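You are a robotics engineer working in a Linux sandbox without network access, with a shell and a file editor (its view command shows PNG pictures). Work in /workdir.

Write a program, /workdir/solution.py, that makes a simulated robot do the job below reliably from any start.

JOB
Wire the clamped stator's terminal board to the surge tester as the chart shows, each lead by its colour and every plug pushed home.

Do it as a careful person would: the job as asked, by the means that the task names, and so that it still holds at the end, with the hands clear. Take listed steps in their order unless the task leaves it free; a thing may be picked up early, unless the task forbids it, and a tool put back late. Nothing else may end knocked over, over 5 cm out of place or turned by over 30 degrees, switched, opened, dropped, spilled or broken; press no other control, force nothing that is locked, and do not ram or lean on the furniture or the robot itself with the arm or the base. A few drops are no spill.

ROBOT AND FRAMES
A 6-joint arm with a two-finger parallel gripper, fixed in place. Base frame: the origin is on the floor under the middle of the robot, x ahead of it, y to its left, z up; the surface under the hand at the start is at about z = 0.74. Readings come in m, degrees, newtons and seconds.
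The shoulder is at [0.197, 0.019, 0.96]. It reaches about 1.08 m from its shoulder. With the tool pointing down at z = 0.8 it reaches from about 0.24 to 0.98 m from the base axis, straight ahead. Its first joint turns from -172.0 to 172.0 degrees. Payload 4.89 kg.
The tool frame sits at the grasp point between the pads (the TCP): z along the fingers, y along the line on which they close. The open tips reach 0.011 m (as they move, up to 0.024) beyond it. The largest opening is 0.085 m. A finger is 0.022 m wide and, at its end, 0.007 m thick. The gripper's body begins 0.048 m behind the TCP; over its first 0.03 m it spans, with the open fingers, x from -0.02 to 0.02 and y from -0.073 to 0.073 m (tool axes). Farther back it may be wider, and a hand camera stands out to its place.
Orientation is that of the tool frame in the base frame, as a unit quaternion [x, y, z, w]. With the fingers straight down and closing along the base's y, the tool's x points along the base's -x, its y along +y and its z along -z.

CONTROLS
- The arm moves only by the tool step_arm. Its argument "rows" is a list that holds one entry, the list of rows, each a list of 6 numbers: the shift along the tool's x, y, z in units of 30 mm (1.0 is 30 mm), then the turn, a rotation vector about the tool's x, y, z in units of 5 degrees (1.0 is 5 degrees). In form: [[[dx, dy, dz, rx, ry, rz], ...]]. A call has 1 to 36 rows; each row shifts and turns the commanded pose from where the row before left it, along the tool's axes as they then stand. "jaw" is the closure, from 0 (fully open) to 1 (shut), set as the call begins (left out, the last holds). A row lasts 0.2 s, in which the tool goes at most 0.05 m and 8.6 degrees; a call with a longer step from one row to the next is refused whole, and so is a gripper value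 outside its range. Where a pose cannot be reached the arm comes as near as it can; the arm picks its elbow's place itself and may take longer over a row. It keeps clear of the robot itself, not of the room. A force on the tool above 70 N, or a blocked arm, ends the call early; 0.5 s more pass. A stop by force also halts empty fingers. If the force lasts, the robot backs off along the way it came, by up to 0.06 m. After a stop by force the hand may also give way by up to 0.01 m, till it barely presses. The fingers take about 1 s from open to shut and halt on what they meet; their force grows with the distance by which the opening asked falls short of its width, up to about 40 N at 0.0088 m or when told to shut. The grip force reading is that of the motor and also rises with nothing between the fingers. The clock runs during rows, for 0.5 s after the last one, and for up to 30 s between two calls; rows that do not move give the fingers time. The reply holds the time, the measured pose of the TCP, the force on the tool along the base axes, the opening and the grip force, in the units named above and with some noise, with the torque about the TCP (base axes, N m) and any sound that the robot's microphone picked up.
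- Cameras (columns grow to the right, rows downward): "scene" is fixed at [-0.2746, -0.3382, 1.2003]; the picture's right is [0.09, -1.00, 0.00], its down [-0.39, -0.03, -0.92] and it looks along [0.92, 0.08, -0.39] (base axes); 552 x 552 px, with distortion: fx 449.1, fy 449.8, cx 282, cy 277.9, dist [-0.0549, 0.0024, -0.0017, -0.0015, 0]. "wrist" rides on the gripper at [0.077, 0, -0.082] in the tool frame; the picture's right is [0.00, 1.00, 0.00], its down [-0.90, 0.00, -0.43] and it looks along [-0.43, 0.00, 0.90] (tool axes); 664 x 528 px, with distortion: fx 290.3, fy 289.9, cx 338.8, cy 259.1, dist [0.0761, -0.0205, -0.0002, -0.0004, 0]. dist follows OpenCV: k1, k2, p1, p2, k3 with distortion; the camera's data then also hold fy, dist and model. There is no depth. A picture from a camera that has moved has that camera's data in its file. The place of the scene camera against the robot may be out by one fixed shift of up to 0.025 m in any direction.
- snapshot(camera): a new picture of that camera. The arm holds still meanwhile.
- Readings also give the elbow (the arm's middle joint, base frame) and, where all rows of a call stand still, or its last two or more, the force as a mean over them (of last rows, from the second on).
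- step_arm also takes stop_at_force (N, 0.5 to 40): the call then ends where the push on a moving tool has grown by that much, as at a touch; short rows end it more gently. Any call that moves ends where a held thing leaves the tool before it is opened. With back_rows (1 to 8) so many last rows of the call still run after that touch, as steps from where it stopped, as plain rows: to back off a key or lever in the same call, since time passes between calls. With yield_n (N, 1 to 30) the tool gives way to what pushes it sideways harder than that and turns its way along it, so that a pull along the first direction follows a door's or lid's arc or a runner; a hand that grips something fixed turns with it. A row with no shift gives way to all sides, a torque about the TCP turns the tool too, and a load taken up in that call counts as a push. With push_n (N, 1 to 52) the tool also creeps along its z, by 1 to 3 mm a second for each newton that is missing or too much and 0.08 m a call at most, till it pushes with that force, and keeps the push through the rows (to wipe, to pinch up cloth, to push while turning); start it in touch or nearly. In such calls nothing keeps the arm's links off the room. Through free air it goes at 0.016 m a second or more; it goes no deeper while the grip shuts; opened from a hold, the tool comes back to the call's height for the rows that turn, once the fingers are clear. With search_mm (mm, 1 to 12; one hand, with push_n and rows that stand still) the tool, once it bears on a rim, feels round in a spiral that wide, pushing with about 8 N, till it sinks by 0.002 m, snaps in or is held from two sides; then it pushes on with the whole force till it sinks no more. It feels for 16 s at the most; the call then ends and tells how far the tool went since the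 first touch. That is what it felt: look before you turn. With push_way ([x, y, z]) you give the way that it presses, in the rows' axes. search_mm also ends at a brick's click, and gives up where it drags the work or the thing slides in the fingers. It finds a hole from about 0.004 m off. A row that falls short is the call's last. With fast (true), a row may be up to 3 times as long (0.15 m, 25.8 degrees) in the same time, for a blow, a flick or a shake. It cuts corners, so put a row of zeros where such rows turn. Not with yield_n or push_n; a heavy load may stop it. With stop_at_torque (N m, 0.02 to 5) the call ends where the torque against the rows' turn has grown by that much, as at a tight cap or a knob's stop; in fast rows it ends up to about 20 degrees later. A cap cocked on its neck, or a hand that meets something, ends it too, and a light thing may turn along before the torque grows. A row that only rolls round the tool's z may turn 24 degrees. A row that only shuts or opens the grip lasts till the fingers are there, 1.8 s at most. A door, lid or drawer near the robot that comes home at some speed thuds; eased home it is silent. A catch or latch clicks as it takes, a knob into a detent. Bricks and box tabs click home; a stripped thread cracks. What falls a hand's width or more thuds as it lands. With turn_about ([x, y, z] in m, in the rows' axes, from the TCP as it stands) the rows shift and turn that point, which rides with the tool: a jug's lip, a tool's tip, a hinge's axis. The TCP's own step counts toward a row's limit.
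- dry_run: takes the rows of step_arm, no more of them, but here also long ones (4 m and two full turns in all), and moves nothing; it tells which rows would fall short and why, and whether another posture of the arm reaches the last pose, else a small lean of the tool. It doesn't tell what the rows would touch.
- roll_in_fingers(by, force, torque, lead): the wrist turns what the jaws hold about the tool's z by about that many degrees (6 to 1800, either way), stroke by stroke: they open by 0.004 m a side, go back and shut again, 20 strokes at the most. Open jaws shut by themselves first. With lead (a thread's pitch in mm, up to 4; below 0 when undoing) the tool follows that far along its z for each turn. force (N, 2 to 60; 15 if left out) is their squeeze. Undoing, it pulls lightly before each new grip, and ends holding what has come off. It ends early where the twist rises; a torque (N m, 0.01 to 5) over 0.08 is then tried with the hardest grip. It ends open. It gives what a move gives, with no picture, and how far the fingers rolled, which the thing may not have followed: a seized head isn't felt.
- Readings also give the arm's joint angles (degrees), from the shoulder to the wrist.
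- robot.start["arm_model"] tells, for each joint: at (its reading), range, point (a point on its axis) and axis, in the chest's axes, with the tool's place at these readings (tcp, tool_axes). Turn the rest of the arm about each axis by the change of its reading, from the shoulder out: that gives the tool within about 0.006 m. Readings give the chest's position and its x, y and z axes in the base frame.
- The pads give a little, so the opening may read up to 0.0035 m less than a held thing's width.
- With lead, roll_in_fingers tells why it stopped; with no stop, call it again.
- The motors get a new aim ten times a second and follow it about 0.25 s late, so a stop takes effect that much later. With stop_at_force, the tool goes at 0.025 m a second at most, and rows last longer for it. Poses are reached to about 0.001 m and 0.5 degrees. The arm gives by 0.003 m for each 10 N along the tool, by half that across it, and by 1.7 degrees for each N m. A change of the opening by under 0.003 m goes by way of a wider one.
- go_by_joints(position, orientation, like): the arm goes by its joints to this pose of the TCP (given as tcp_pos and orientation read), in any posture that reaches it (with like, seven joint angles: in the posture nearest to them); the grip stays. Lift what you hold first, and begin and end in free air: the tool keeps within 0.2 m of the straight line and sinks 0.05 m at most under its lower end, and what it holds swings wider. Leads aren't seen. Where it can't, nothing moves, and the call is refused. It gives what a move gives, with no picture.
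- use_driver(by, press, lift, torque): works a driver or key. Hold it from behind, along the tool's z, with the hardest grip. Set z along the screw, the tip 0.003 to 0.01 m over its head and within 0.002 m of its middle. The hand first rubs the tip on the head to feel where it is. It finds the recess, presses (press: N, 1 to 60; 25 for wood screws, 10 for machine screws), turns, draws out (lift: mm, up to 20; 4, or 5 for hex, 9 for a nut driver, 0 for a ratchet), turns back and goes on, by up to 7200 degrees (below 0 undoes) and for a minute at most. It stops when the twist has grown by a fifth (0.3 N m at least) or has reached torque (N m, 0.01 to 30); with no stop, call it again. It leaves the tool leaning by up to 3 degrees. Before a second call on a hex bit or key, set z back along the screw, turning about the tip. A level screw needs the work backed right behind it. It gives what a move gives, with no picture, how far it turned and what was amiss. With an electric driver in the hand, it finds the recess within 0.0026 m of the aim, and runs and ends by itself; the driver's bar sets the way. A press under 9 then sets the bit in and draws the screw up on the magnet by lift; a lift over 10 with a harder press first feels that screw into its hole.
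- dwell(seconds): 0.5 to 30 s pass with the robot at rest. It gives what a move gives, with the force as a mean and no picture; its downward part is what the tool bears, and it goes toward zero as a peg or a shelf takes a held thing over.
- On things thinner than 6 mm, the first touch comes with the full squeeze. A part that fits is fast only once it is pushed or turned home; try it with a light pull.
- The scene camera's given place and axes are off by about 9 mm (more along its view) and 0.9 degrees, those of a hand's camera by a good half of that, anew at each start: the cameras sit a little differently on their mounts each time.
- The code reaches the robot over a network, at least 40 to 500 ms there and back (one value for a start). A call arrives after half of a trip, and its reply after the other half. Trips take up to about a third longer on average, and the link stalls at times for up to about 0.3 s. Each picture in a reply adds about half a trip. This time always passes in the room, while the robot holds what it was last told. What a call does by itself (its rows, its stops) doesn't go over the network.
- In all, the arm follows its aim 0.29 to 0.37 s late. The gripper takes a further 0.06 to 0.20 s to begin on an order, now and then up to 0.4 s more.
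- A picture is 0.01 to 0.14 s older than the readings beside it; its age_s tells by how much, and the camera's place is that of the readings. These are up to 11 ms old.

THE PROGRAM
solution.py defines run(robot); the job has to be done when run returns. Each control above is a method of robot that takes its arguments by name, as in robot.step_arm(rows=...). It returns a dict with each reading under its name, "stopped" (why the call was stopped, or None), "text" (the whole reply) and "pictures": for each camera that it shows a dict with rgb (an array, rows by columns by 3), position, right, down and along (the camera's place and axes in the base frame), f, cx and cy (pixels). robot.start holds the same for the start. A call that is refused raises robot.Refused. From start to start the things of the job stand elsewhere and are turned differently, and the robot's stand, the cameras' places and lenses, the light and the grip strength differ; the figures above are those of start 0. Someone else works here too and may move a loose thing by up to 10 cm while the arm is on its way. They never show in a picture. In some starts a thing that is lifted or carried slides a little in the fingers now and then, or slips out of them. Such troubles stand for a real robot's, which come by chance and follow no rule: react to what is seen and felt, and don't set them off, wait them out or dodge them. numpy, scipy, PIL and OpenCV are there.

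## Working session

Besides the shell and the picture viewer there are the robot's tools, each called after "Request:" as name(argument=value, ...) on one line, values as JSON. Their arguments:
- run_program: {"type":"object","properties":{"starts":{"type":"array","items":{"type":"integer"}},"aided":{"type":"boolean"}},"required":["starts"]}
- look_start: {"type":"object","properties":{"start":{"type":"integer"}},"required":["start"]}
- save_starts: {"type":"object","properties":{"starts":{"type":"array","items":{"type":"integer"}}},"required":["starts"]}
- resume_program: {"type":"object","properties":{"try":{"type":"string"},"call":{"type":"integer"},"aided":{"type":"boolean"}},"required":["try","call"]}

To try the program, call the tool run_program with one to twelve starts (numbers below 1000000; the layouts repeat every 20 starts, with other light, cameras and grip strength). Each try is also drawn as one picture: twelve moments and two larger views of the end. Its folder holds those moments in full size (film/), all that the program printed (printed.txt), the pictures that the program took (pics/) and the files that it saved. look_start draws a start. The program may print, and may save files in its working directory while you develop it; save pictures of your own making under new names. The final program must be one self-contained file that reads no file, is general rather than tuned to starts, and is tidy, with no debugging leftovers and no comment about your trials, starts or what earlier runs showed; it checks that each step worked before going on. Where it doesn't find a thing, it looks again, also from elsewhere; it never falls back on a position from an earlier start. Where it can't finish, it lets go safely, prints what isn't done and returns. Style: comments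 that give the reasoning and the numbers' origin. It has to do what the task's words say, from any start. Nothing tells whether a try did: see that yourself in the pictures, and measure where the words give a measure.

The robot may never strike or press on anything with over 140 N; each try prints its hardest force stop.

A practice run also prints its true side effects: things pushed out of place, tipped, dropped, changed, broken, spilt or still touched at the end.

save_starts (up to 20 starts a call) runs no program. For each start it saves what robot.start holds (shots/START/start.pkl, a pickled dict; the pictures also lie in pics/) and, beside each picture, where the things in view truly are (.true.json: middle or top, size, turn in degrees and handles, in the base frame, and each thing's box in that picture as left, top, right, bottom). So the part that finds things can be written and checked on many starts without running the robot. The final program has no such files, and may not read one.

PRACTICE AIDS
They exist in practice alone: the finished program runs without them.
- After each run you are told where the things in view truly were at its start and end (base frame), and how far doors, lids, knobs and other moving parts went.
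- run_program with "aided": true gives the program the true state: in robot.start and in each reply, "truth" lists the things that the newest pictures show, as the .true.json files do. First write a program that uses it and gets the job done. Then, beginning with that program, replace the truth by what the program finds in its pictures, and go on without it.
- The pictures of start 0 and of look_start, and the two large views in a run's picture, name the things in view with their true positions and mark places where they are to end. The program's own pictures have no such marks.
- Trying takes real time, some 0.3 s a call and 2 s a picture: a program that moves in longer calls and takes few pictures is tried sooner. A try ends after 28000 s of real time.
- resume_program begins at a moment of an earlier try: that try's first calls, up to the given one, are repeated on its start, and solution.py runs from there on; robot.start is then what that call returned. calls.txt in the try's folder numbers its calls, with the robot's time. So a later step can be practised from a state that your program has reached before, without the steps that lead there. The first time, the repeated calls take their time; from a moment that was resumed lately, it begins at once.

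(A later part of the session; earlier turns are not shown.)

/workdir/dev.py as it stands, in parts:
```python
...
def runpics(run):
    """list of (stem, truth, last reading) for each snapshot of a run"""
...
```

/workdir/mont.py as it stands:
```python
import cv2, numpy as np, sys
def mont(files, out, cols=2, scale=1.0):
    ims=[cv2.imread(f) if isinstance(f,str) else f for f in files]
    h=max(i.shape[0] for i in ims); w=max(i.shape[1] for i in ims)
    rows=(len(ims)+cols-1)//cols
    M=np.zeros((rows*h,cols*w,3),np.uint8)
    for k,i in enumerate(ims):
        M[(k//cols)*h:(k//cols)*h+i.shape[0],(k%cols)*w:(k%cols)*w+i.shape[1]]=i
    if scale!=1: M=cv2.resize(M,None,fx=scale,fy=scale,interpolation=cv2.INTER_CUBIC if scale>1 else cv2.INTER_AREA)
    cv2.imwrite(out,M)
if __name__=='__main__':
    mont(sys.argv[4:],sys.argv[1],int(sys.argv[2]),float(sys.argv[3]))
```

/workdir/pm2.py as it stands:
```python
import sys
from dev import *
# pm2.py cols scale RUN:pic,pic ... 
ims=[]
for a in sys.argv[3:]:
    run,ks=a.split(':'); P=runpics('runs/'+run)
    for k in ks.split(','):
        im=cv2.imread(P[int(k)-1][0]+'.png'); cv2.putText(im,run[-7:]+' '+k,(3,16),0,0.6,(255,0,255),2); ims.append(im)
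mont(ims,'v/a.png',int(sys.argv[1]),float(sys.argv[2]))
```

View /workdir/v/a.png

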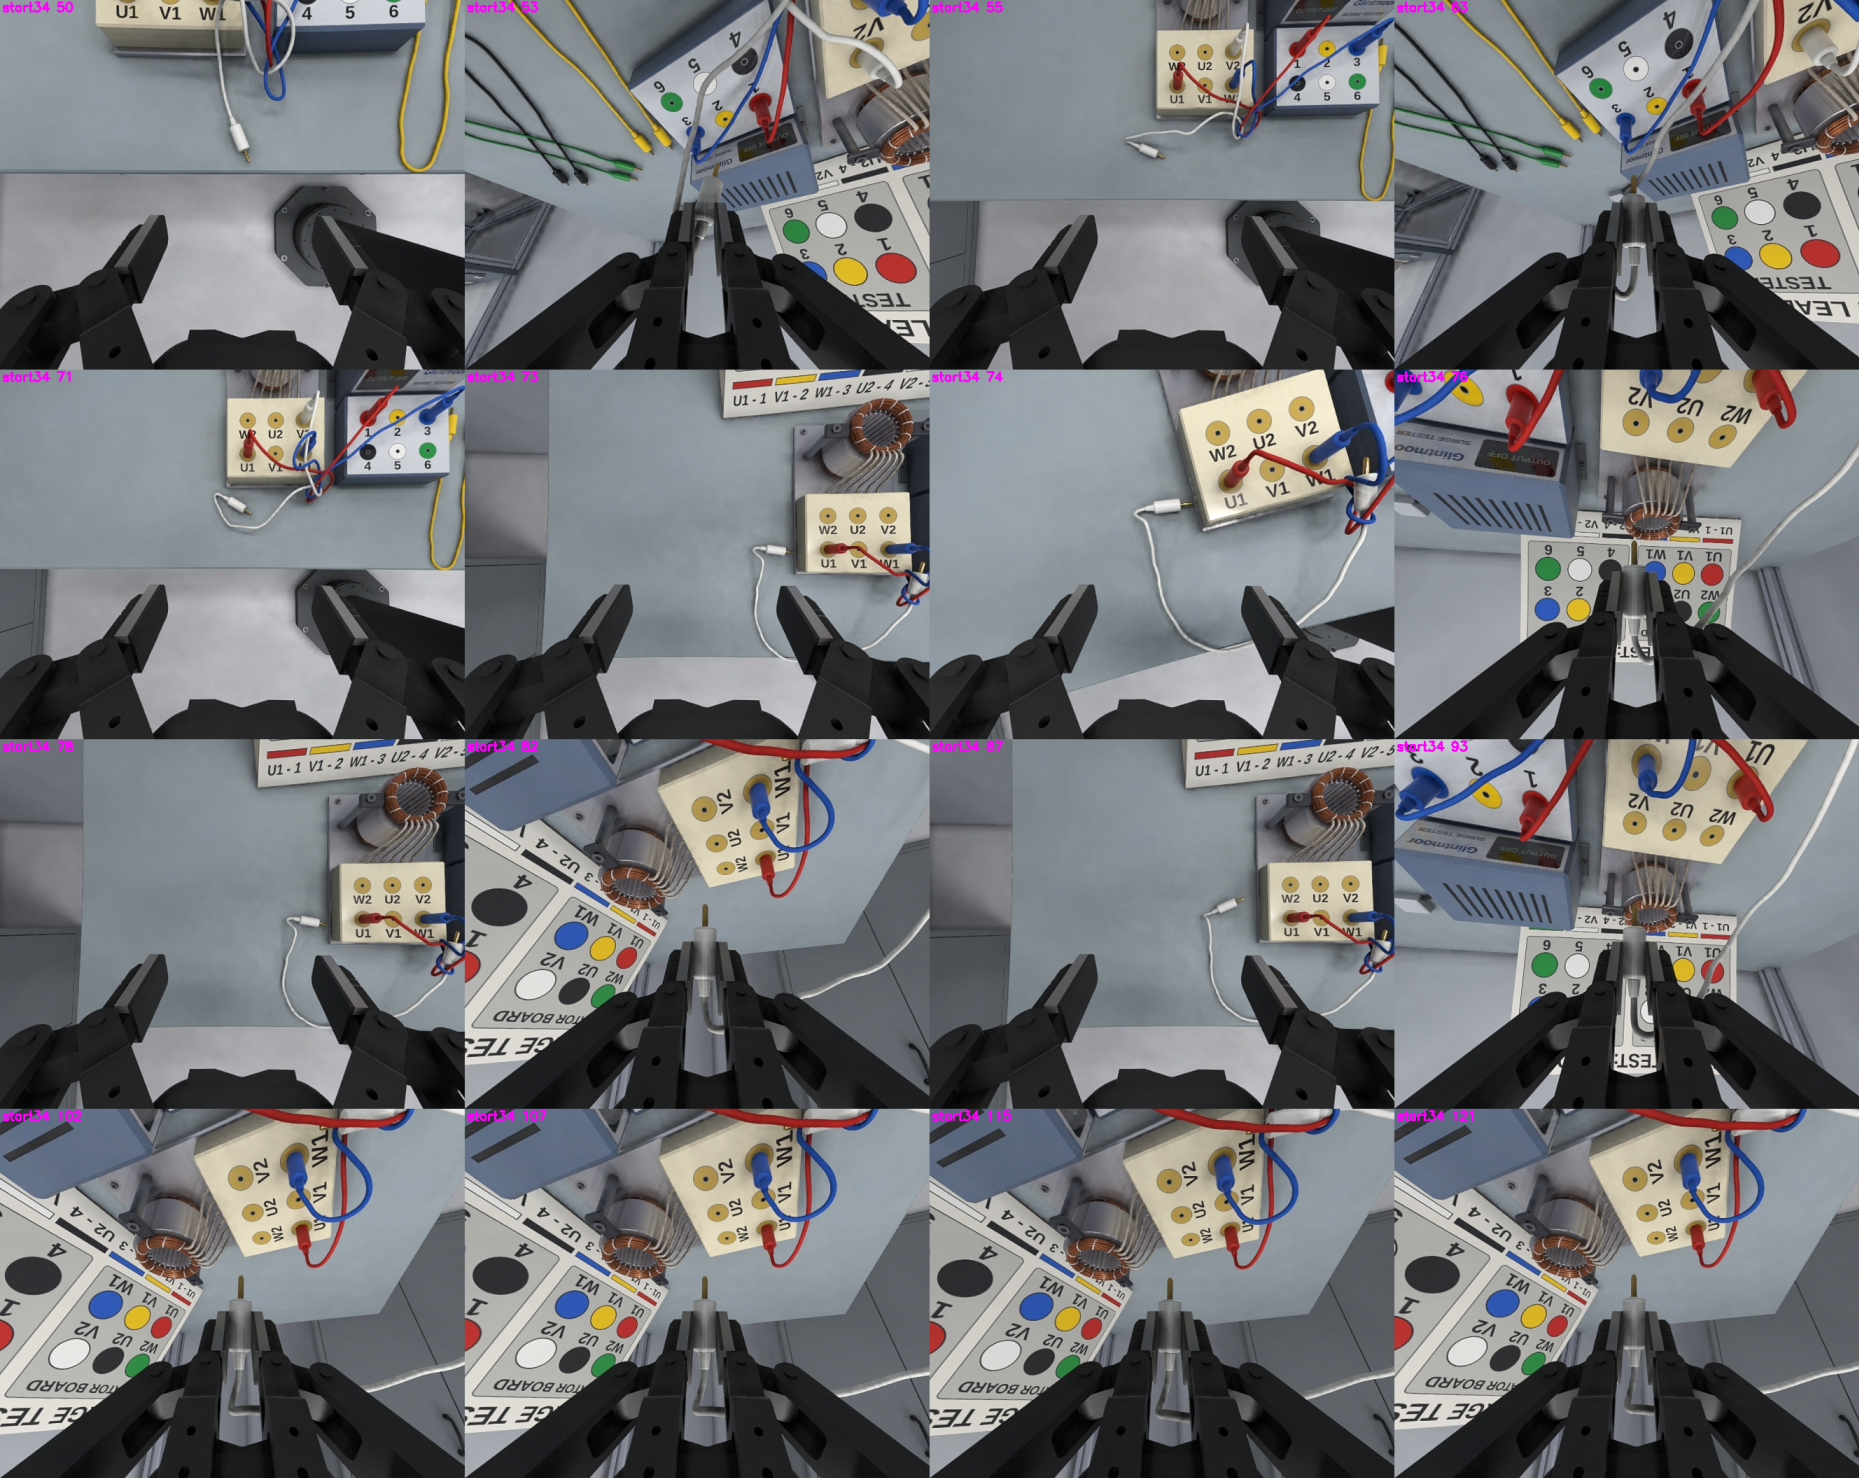

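```bash
cd /workdir; cat tl.py; python3 tl.py 016_start34 white 430 444; python3 tl.py 016_start34 white 535 543; python3 pm2.py 3 1 016_start34:80,81,101,106,114,120
```

```text
import json,sys
from dev import *
# tl.py RUN colour from to : truth of a colour's plugs in the bench frame
run='runs/'+sys.argv[1]; M,b=runsurvey(run); prev=None
for l in open(run+'/log.jsonl'):
    r=json.loads(l)
    if int(sys.argv[3])<=r['call']<=int(sys.argv[4]) and 'tcp_pos' in r:
        s=' '.join('%s y%d t%d'%((b.local(t['centre'])*1000).round().astype(int),np.degrees(wrap(np.radians(t['yaw']-90)-b.yaw)),t['tilt']) for t in r.get('truth') or [] if t['name']==sys.argv[2]+' plug')
        print(r['call'],'tcp',(b.local(r['tcp_pos'])*1000).round().astype(int),'F',r['wrist_force'],'w',round(r['width']*1000,1),s if s!=prev else '',(r['stopped'] or '')[:16],r.get('heard',''))
        prev=s
431 tcp [-28 214  42] F [0.3, -0.8, 0.5] w 23.3 [-30 206   8] y79 t90 [-73  27  57] y-13 t96  
432 tcp [-29 214  29] F [-0.1, -0.9, -0.6] w 23.3   
433 tcp [-29 214  29] F [-0.1, -0.3, -0.3] w 14.6 [-31 206   7] y79 t90 [-73  27  57] y-13 t96  
434 tcp [ -3 244  39] F [0.6, -0.3, -1.1] w 14.6 [  2 238  17] y128 t90 [-73  27  57] y-12 t96  
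435 tcp [ -3 245  29] F [-1.1, 0.5, -0.3] w 14.6 [  2 238   7] y128 t90 [-73  27  57] y-13 t96  
436 tcp [ -3 245  29] F [-0.1, 0.8, -0.2] w 17.6 [  1 238   8] y118 t92 [-73  27  57] y-13 t96  
437 tcp [-12 255  24] F [0.0, -0.4, 3.1] w 18.9 [ -1 238  12] y101 t108 [-73  27  57] y-13 t96  
439 tcp [-12 254  24] F [0.7, -0.2, 3.3] w 15.0 [  2 237  12] y112 t109 [-73  27  57] y-12 t96  
440 tcp [ 21  34 214] F [0.5, -0.4, 0.0] w 14.8 [ 24  45 192] y107 t19 [-72  27  57] y-12 t96  
442 tcp [  2  33 199] F [-0.5, -0.7, -0.9] w 14.8 [  5  44 177] y104 t21 [-72  27  57] y-13 t97  
444 tcp [-12 253  53] F [0.8, 0.3, 0.4] w 14.8 [  2 236  43] y114 t111 [-72  27  57] y-12 t96  
536 tcp [ 48 254  34] F [0.0, 1.7, 0.5] w 24.4 [ 61 238  12] y86 t108 [-72  27  57] y-12 t96  
537 tcp [ 48 255  24] F [-0.6, 0.0, 0.2] w 24.4 [ 61 238  12] y85 t108 [-72  27  57] y-12 t96  
538 tcp [ 48 255  24] F [0.4, -0.1, 0.6] w 14.5 [ 61 237  12] y72 t107 [-72  27  57] y-12 t96  
539 tcp [ 22  35 214] F [0.3, 0.5, 0.0] w 14.5 [ 25  46 193] y148 t18 [-72  27  57] y-12 t96  
541 tcp [  1  35 199] F [-0.1, 0.2, -0.7] w 14.5 [  5  46 178] y148 t18 [-72  27  57] y-13 t96  
543 tcp [ 49 255  56] F [0.0, 0.2, 0.2] w 14.5 [ 61 238  45] y66 t110 [-72  27  57] y-13 t96  
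```

View /workdir/v/a.png

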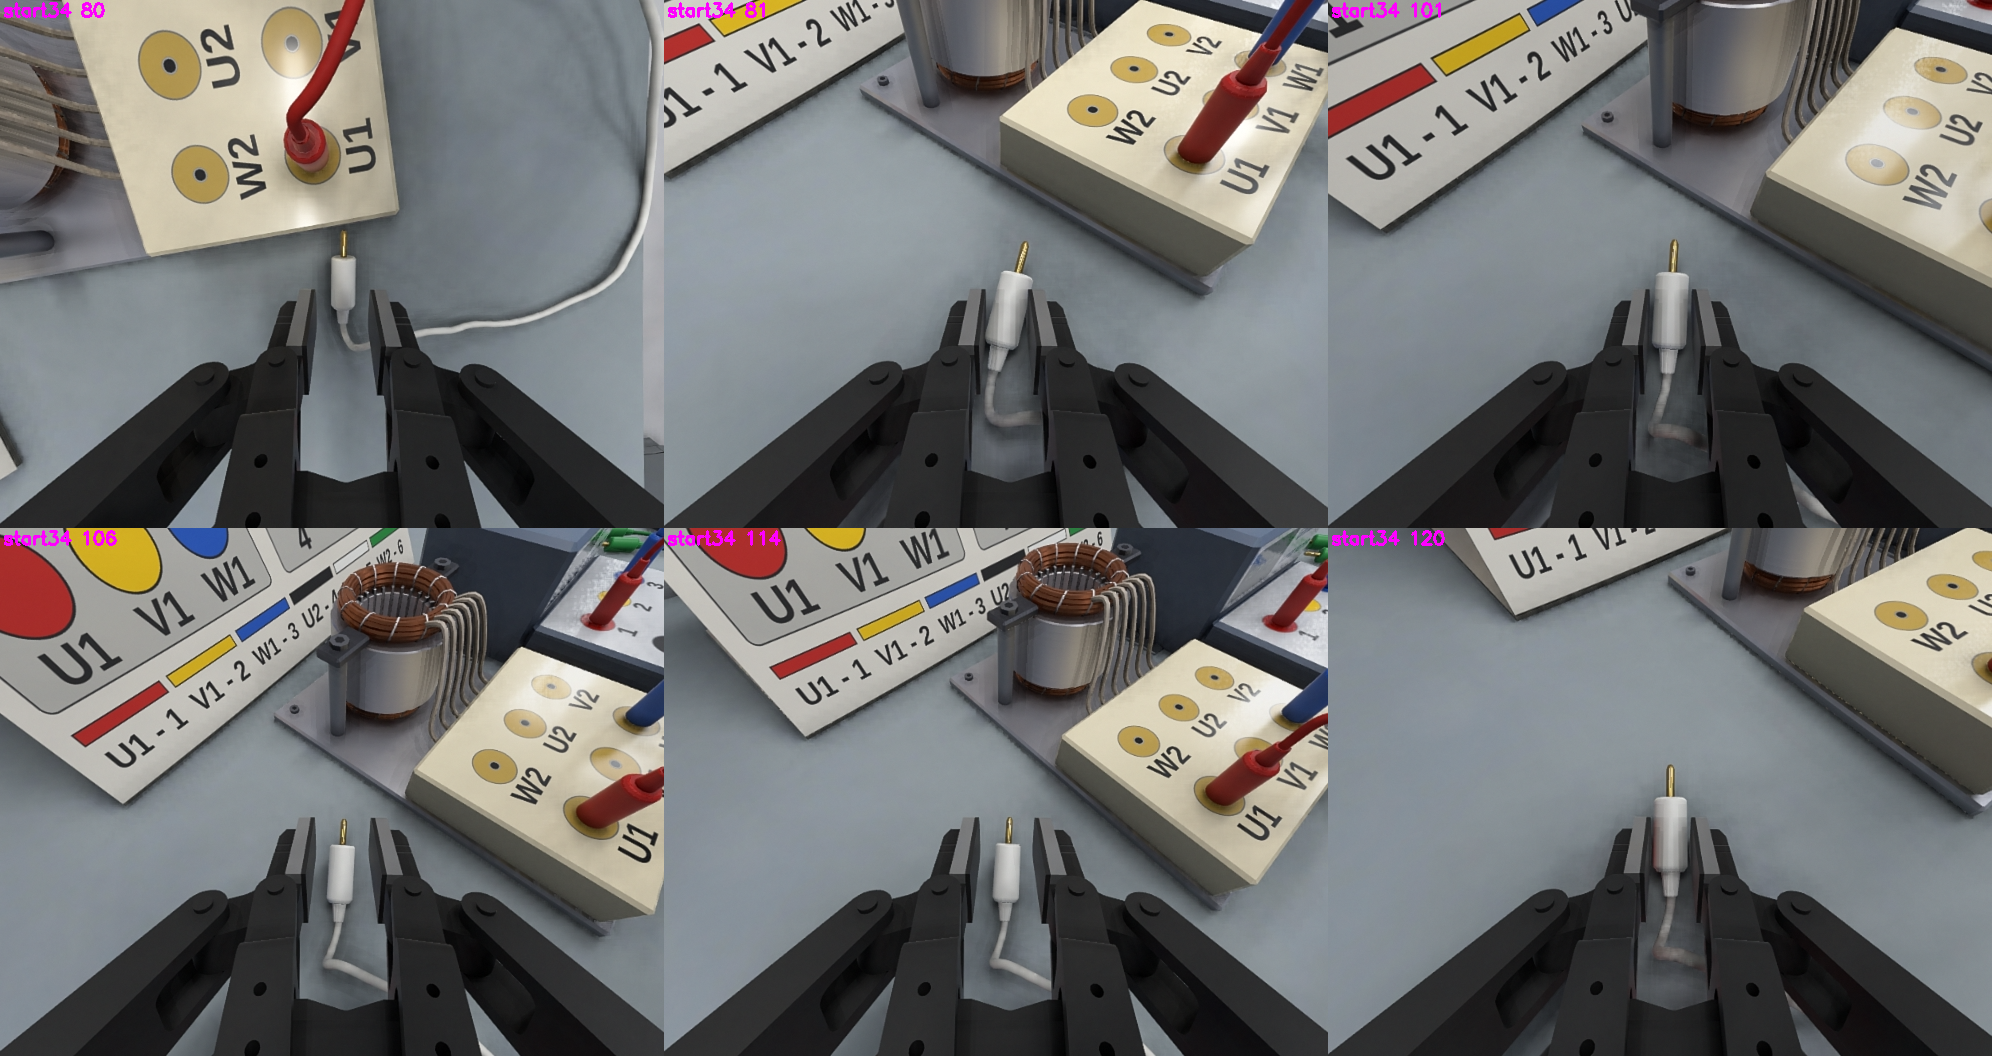

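```bash
cd /workdir; cat pm.py; grep -E "seen|==" runs/016_start34/notes.txt | head -14; python3 - <<'E'
from dev import *
P=runpics('runs/016_start34')
ims=[]
for k,(x0,y0,x1,y1) in ((8,(170,100,450,420)),(9,(170,100,450,420)),(14,(170,100,450,420))):
    im=cv2.imread(P[k-1][0]+'.png')[y0:y1,x0:x1]; im=cv2.resize(im,None,fx=2.4,fy=2.4,interpolation=cv2.INTER_CUBIC); cv2.putText(im,str(k),(3,16),0,0.6,(255,0,255),2); ims.append(im)
mont(ims,'v/b.png',3,1)
E
python3 pm2.py 4 0.7 016_start34:9,10,11,12,13,14,15,16,17,18,19,20,21,22,23,24,25,26,27,28
```

```text
import sys
from dev import *
# pm.py run cols scale crop(x0,y0,x1,y1 or -) picnumbers...
run='runs/'+sys.argv[1]; P=runpics(run); ims=[]
for k in sys.argv[5:]:
    im=cv2.imread(P[int(k)-1][0]+'.png')
    if sys.argv[4]!='-':
        x0,y0,x1,y1=map(int,sys.argv[4].split(',')); im=im[y0:y1,x0:x1].copy()
    cv2.putText(im,k,(3,16),0,0.6,(255,0,255),2); ims.append(im)
mont(ims,'v/a.png',int(sys.argv[2]),float(sys.argv[3]))
[19 p9 t56.0] seen red 1.00 11.6, red 1.00 7.8, blu 1.00 10.6, blu 1.00 5.3, whi 1.00 17.1, whi 1.00 17.4, []
[19 p9 t56.0] == blue 5 connect 2 0
[40 p13 t109.3] seen red 1.00 6.5, red 0.97 9.2, blu 1.00 8.7, whi 1.00 17.6, whi 0.97 15.8, []
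[40 p13 t109.3] == red 3 connect 2 0
[61 p17 t174.9] seen red 1.00 6.5, blu 1.00 10.6, whi 1.00 8.7, whi 0.97 12.9, []
[63 p18 t184.3] == red 6 connect 1 0
[63 p18 t184.3] == red 6 move_plug 1 0
[78 p20 t227.9] seen red 1.00 7.7, blu 1.00 6.3, whi 1.00 7.5, whi 0.94 10.5, []
[78 p20 t227.9] == blue 8 connect 1 0
[108 p26 t327.7] seen red 0.91 -0.4, whi 0.91 2.0, whi 0.79 4.8, []
[110 p27 t333.9] == red 6 connect 1 1
[110 p27 t333.9] == red 6 move_plug 1 1
[151 p32 t466.2] seen whi 1.00 1.7, whi 1.00 3.8, []
[153 p33 t475.9] == white 2 move_plug 2 0
```

View /workdir/v/b.png

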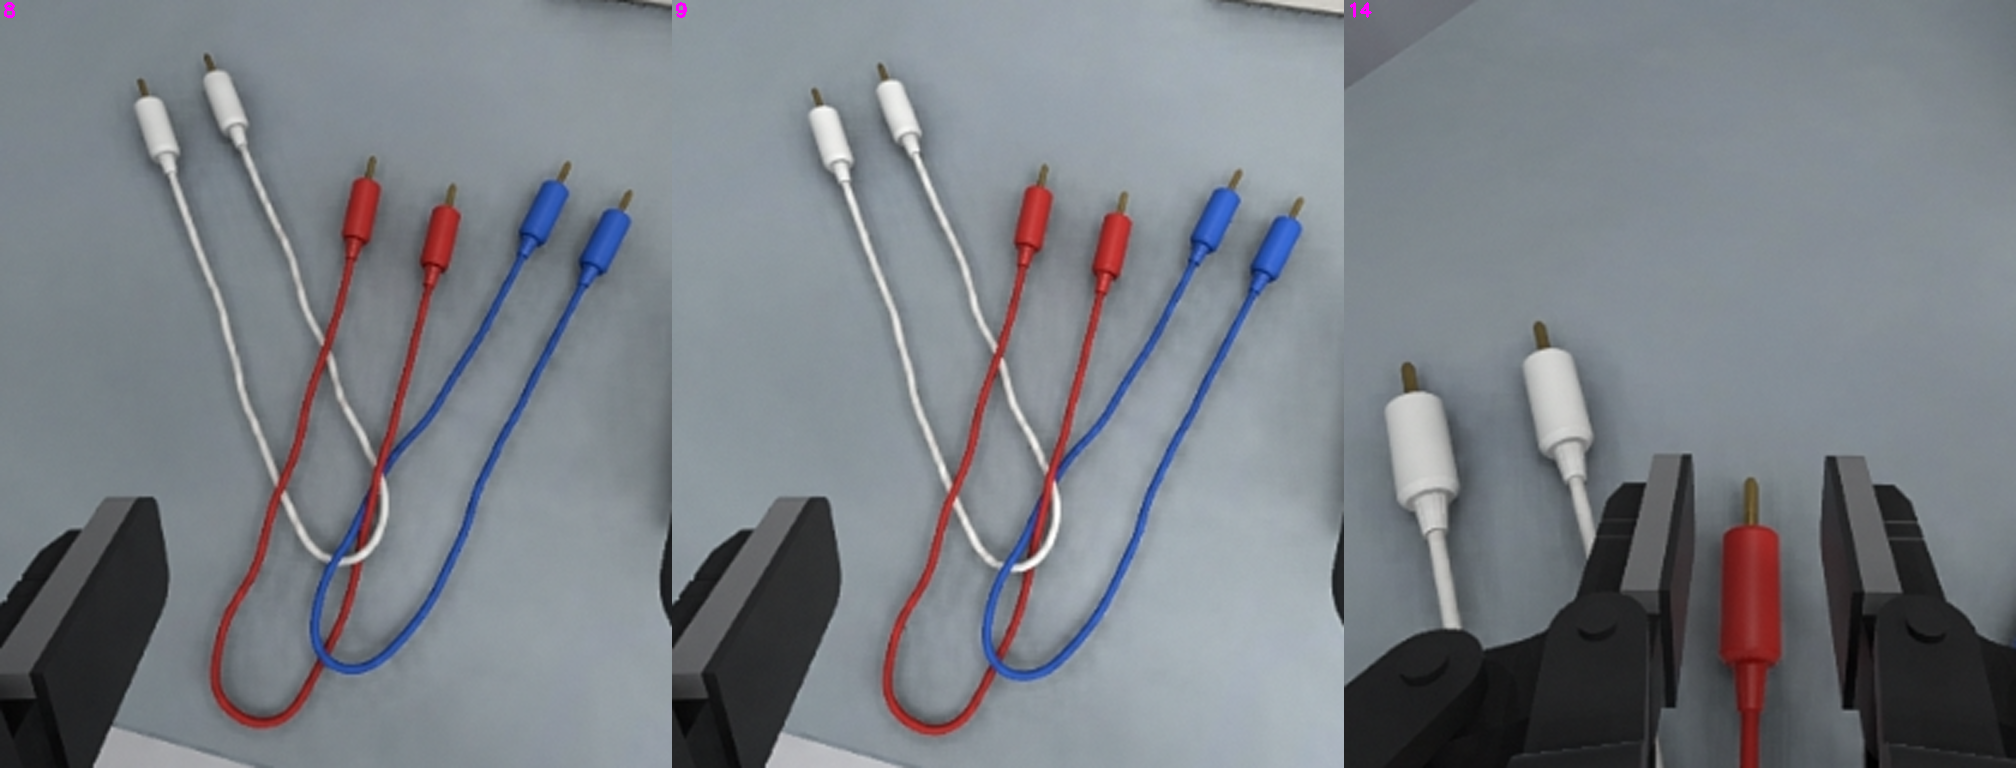

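View /workdir/v/a.png

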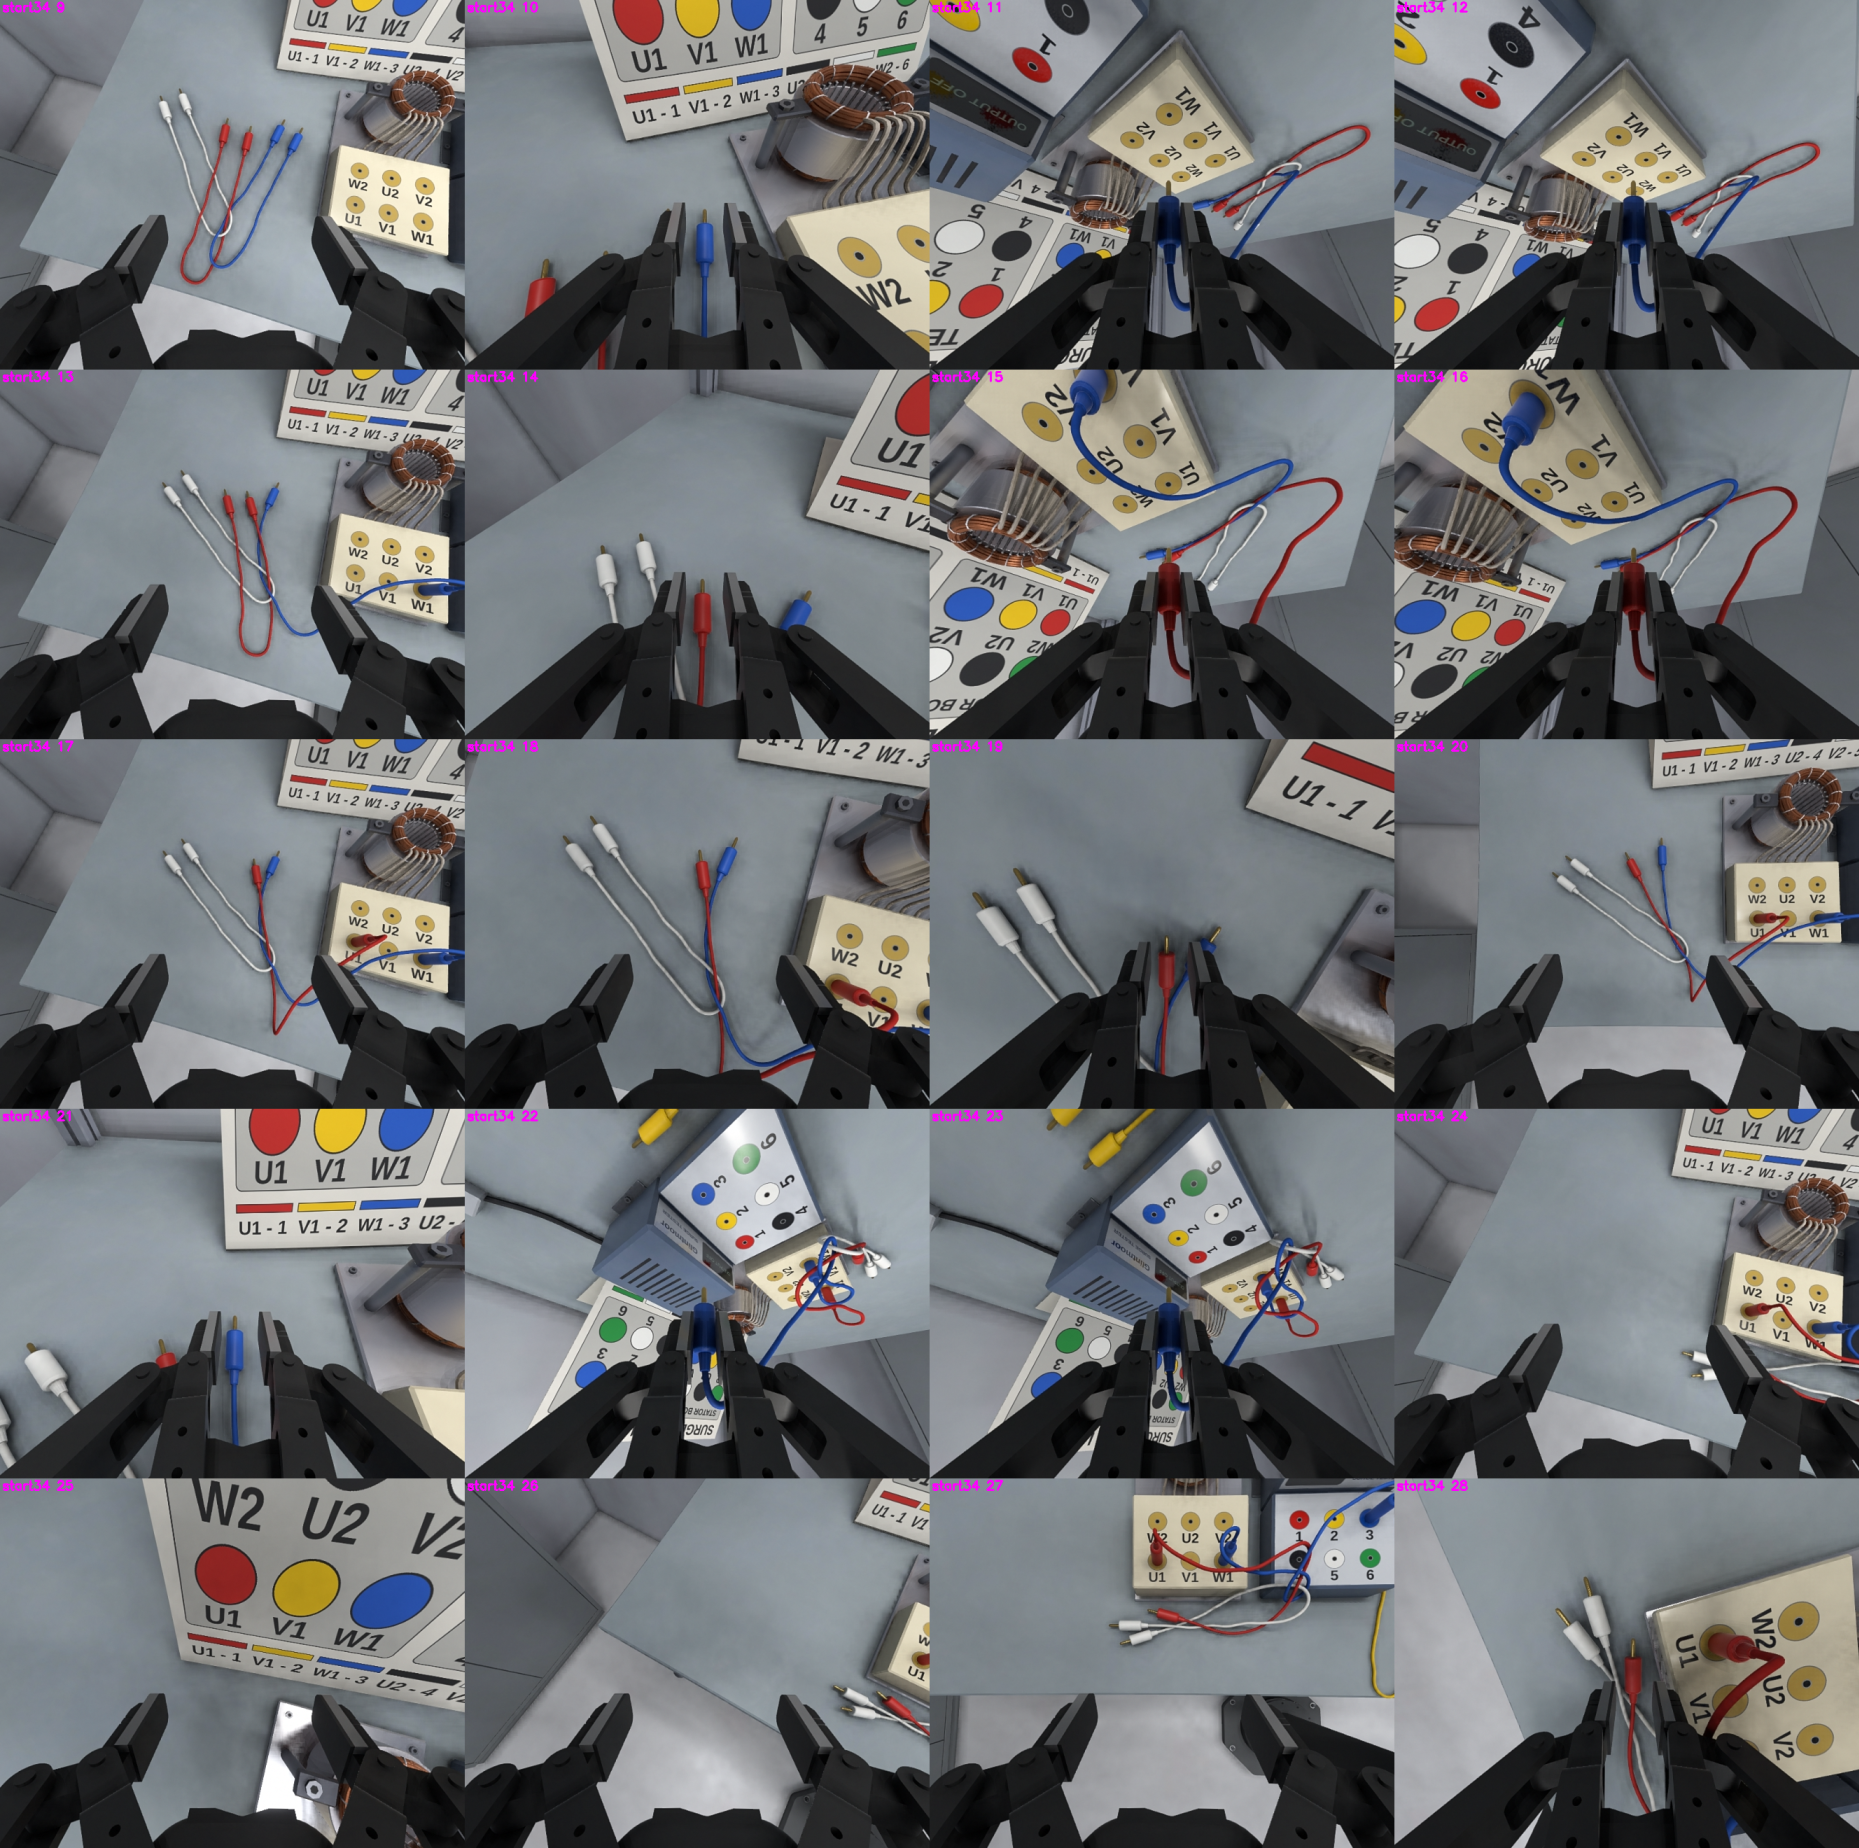

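```bash
cd /workdir; for r in 21 37; do echo "--- $r"; grep -E "trouble|\] move|\] draw|\] haul|\] lean|\] plan|hooked|flat|==" runs/016_start$r/notes.txt | sed -E "s/  +/ /g; s/([0-9]\.[0-9]{2})[0-9]+/\1/g" | awk '/ == /{c=$5" "$6; next} / flat /{print $1,$2,"HOME",c,$5; next} {$3=""; print $0, "<"c">"}' | cut -c1-140; done
```

```text
--- 21
[19 p9  plan -1 30.0 50.0 [0.17 0.23 0.00] <blue 5>
[34 p12 HOME blue 5 0.0
[40 p13  plan -1 40.0 50.0 [0.03 0.27 0.00] <blue 8>
[57 p16 HOME blue 8 0.0
[63 p17  plan -1 30.0 50.0 [0.07 0.29 0.00] <red 3>
[78 p20 HOME red 3 0.0
[84 p21  plan -1 30.0 50.0 [0.04 0.34 0.00] <red 6>
[100 p24 HOME red 6 0.1
[108 p26  draw 17 [0.14 0.38 0.00 ] [-0.08 -0.08 0. ] [0.09 0.33 0.00 ] 1 0.4 0.52 <white 2>
[126 p29  plan 1 35.0 70.0 [0.13 0.27 0.00] <white 2>
[142 p32 HOME white 2 0.0
[148 p33  plan -1 35.0 50.0 [0.04 0.34 0.00] <white 10>
[166 p36 HOME white 10 0.0
[172 p37  plan -1 30.0 -10.0 [ 0.11 -0.23 0.00] <yellow 7>
[189 p40 HOME yellow 7 0.1
[195 p41  plan -1 30.0 -10.0 [ 0.09 -0.28 0.00] <yellow 4>
[213 p44 HOME yellow 4 -0.1
[219 p45  plan -1 30.0 50.0 [ 0.11 -0.34 0.00] <green 11>
[234 p48 HOME green 11 0.2
[240 p49  plan -1 30.0 -10.0 [ 0.04 -0.32 0.00] <green 0>
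[262 p52 HOME green 0 0.1
[270 p54  move [-0.07 -0.21 0.00] [-0. -0.33 0.00] 15.74 -0.01 -1 0 0.26 <black 9>
[275 p55  trouble the fingers did not get down beside the plug <black 9>
[281 p57  move [-0.07 -0.21 0.00] [-0. -0.27 0.00] 67.45 -0.01 -1 0 0.26 <black 9>
[286 p58  trouble the fingers did not get down beside the plug <black 9>
[292 p60  draw 43 [-0.08 -0.12 0.00 ] [-0.08 0.08 0. ] [-0.11 -0.10 0.00 ] -1 0.4 0.52 <black 9>
[316 p67  trouble no loose black plug was seen <black black>
[333 p75  plan -1 35.0 -50.0 [-0.09 -0.11 0.00] <black 9>
[338 p76  trouble the fingers did not get down beside the plug <black 9>
[354 p83  plan -1 35.0 -50.0 [-0.09 -0.09 0.00] <black 9>
[359 p84  trouble the fingers did not get down beside the plug <black 9>
[375 p91  trouble no loose black plug was seen <black black>
[380 p93  plan -1 45.0 -50.0 [-0.10 -0.11 0.00] <black 9>
[385 p94  trouble the fingers did not get down beside the plug <black 9>
[393 p97  move [-0.11 -0.10 0.00] [ 0.03 -0.3 0.00] 25.06 0.01 -1 0 0.26 <black 9>
[408 p100  draw 15 [ 0.05 -0.22 0.00 ] [-0.11 -0.02 0. ] [-0.01 -0.24 0.00 ] 1 3.14 0.26 <black 9>
[424 p103  move [-0.09 -0.18 0.00] [-0. -0.21 0.00] -126.68 -0.01 1 0 0.26 <black 9>
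[434 p104  lean 45.0 80.0 [ 1.27 -0.48 0.65] <black 9>
[442 p107  trouble the plug has slid in the fingers <black 9>
[455 p110  trouble the black plug lies where the hand cannot get at it <black 9>
[464 p113  trouble the black plug lies where the hand cannot get at it <black 9>
[473 p116  plan -1 35.0 -50.0 [ 0.01 -0.18 0.00] <black 9>
[482 p117  trouble the hand was stopped on its way: stopped in row 1: the force on the tool changed by as much as was asked; the commanded p
[490 p119  plan -1 35.0 -50.0 [ 0.00 -0.18 0.00] <black 9>
[595 p128  trouble the plug did not go into its socket <black 9>
[603 p130  plan -1 35.0 -50.0 [ 0.02 -0.18 0.00] <black 9>
[619 p133 HOME black 9 0.0
[627 p135  move [-0.05 -0.25 0.00] [-0.09 -0.27 0.00] 14.14 -0.01 -1 0 0.26 <black 1>
[637 p136  lean 35.0 -10.0 [ 0.57 -0.58 -0.37 ] <black 1>
[645 p139  trouble the plug has slid in the fingers <black 1>
[653 p141  plan -1 35.0 -10.0 [-0.08 -0.26 0.00] <black 1>
[672 p144 HOME black 1 0.1
--- 37
[17 p8  plan -1 30.0 50.0 [0.02 0.23 0.00] <blue 5>
[32 p11 HOME blue 5 0.0
[38 p12  plan -1 40.0 10.0 [0.00 0.28 0.00] <blue 8>
[55 p15 HOME blue 8 0.1
[61 p16  plan -1 30.0 50.0 [0.13 0.31 0.00] <red 3>
[76 p19 HOME red 3 0.0
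[82 p20  plan -1 30.0 50.0 [0.09 0.36 0.00] <red 6>
[97 p23 HOME red 6 0.0
[103 p24  plan 1 35.0 70.0 [0.16 0.42 0.00] <white 2>
[121 p27 HOME white 2 0.0
[127 p28  plan -1 35.0 30.0 [0.05 0.36 0.00] <white 10>
[146 p31 HOME white 10 0.0
[154 p33  move [ 0.05 -0.22 0.00] [ 0.06 -0.33 0.00] -16.00 0.01 -1 0 0.0 <yellow 7>
[168 p36  plan -1 35.0 -10.0 [ 0.04 -0.26 0.00] <yellow 7>
[184 p39 HOME yellow 7 0.0
[190 p40  plan -1 30.0 -10.0 [ 0.05 -0.32 0.00] <yellow 4>
[207 p43 HOME yellow 4 0.1
[215 p45  draw 38 [ 0.06 -0.26 0.00 ] [ 0.14 -0.15 0. ] [ 0.14 -0.34 0.00 ] 1 3.14 0.26 <green 11>
[231 p48  move [ 0.23 -0.30 0.00] [ 0.15 -0.3 0.00] -89.74 0.01 1 3.14 -0.26 <green 11>
[236 p49  trouble the fingers did not get down beside the plug <green 11>
[242 p51  move [ 0.23 -0.30 0.00] [ 0.15 -0.3 0.00] -89.79 0.01 1 3.14 -0.26 <green 11>
[247 p52  trouble the fingers did not get down beside the plug <green 11>
[253 p54  move [ 0.23 -0.30 0.00] [ 0.15 -0.3 0.00] -89.74 0.01 1 3.14 -0.26 <green 11>
[258 p55  trouble the fingers did not get down beside the plug <green 11>
[264 p57  trouble no loose black plug was seen <green 11>
[269 p59  draw 55 [ 0.17 -0.38 0.00 ] [ 0.06 -0.14 0. ] [ 0.20 -0.44 0.00 ] 1 3.14 0.52 <green 11>
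[283 p62  move [ 0.18 -0.49 0.00] [ 0.15 -0.45 0.00] -43.61 0.01 -1 0 0.26 <black 9>
[299 p65  move [ 0.16 -0.45 0.00] [ 0.12 -0.36 0.00] -10.13 -0.01 -1 0 0.26 <black 9>
[308 p66  lean 30.0 -50.0 [0.36 0.24 0.49] <black 9>
[315 p69  trouble the plug has slid in the fingers <black 9>
[323 p71  plan -1 30.0 -50.0 [ 0.13 -0.37 0.00] <black 9>
[354 p76  trouble the hand was stopped on its way: out of reach <black 9>
[361 p78  draw 55 [ 0.04 -0.34 0.00 ] [-0.02 0.07 0. ] [ 0.04 -0.33 0.00 ] 1 3.14 1.04 <black 9>
[377 p81  move [ 0.06 -0.32 0.00] [ 0.09 -0.42 0.00] -36.95 0.01 -1 0 0.0 <black 9>
[393 p84  plan 1 35.0 -80.0 [ 0.09 -0.43 0.00] <black 9>
[412 p87 HOME black 9 0.0
[420 p89  move [ 0.09 -0.26 0.00] [ 0.06 -0.33 0.00] -25.99 -0.01 1 0 0.52 <black 1>
[434 p92  plan -1 30.0 -20.0 [ 0.07 -0.33 0.00] <black 1>
[441 p93  trouble the fingers did not get down beside the plug <black 1>
[447 p95  plan -1 30.0 -20.0 [ 0.07 -0.31 0.00] <black 1>
[464 p98 HOME black 1 0.1
[472 p100  move [ 0.24 -0.43 0.00] [ 0.15 -0.3 0.00] -115.54 0.01 1 3.14 0.26 <green 11>
[480 p101  trouble the fingers closed to 0.1 mm, not on what they were meant for alone <green 11>
[486 p103  draw 55 [ 0.26 -0.60 0.00 ] [ 0.00 -0.04 0. ] [ 0.24 -0.48 0.00 ] 1 0 0.26 <green 11>
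[500 p106  move [ 0.22 -0.46 0.00] [ 0.15 -0.3 0.00] -123.17 -0.01 1 3.14 0.52 <green 11>
[513 p109  draw 55 [ 0.13 -0.35 0.00 ] [ 0.06 -0.04 0. ] [ 0.16 -0.36 0.00 ] 1 3.14 0.52 <green 11>
[527 p112  move [ 0.19 -0.33 0.00] [ 0.15 -0.3 0.00] -111.44 -0.01 1 3.14 0.26 <green 11>
[540 p115  draw 55 [ 0.14 -0.37 0.00 ] [ 0.08 -0.08 0. ] [ 0.17 -0.40 0.00 ] 1 3.14 0.52 <green 11>
[554 p118  move [ 0.22 -0.38 0.00] [ 0.15 -0.3 0.00] -97.67 -0.01 1 3.14 0.26 <green 11>
[567 p121  draw 55 [ 0.12 -0.40 0.00 ] [ 0.10 -0.12 0. ] [ 0.15 -0.43 0.00 ] 1 3.14 0.52 <green 11>
[581 p124  draw 27 [ 0.26 -0.46 0.00 ] [-0.04 0.00 0. ] [ 0.26 -0.44 0.00 ] 1 3.14 0.26 <green 11>
[595 p127  draw 38 [ 0.15 -0.44 0.00 ] [ 0.04 -0.06 0. ] [ 0.17 -0.46 0.00 ] -1 3.14 0.26 <green 11>
[611 p130  plan 1 30.0 -90.0 [ 0.16 -0.44 0.00] <green 11>
[628 p133 HOME green 11 0.1
[634 p134  plan -1 35.0 -10.0 [ 0.16 -0.36 0.00] <green 0>
[653 p137 HOME green 0 0.1
```

```bash
cd /workdir; python3 pm2.py 4 0.7 016_start21:7,37,45,49,53,54,55,60,93,94,116,134 016_start37:7,32,44,45,47,48,49,63 
```

```text
(no output)
```

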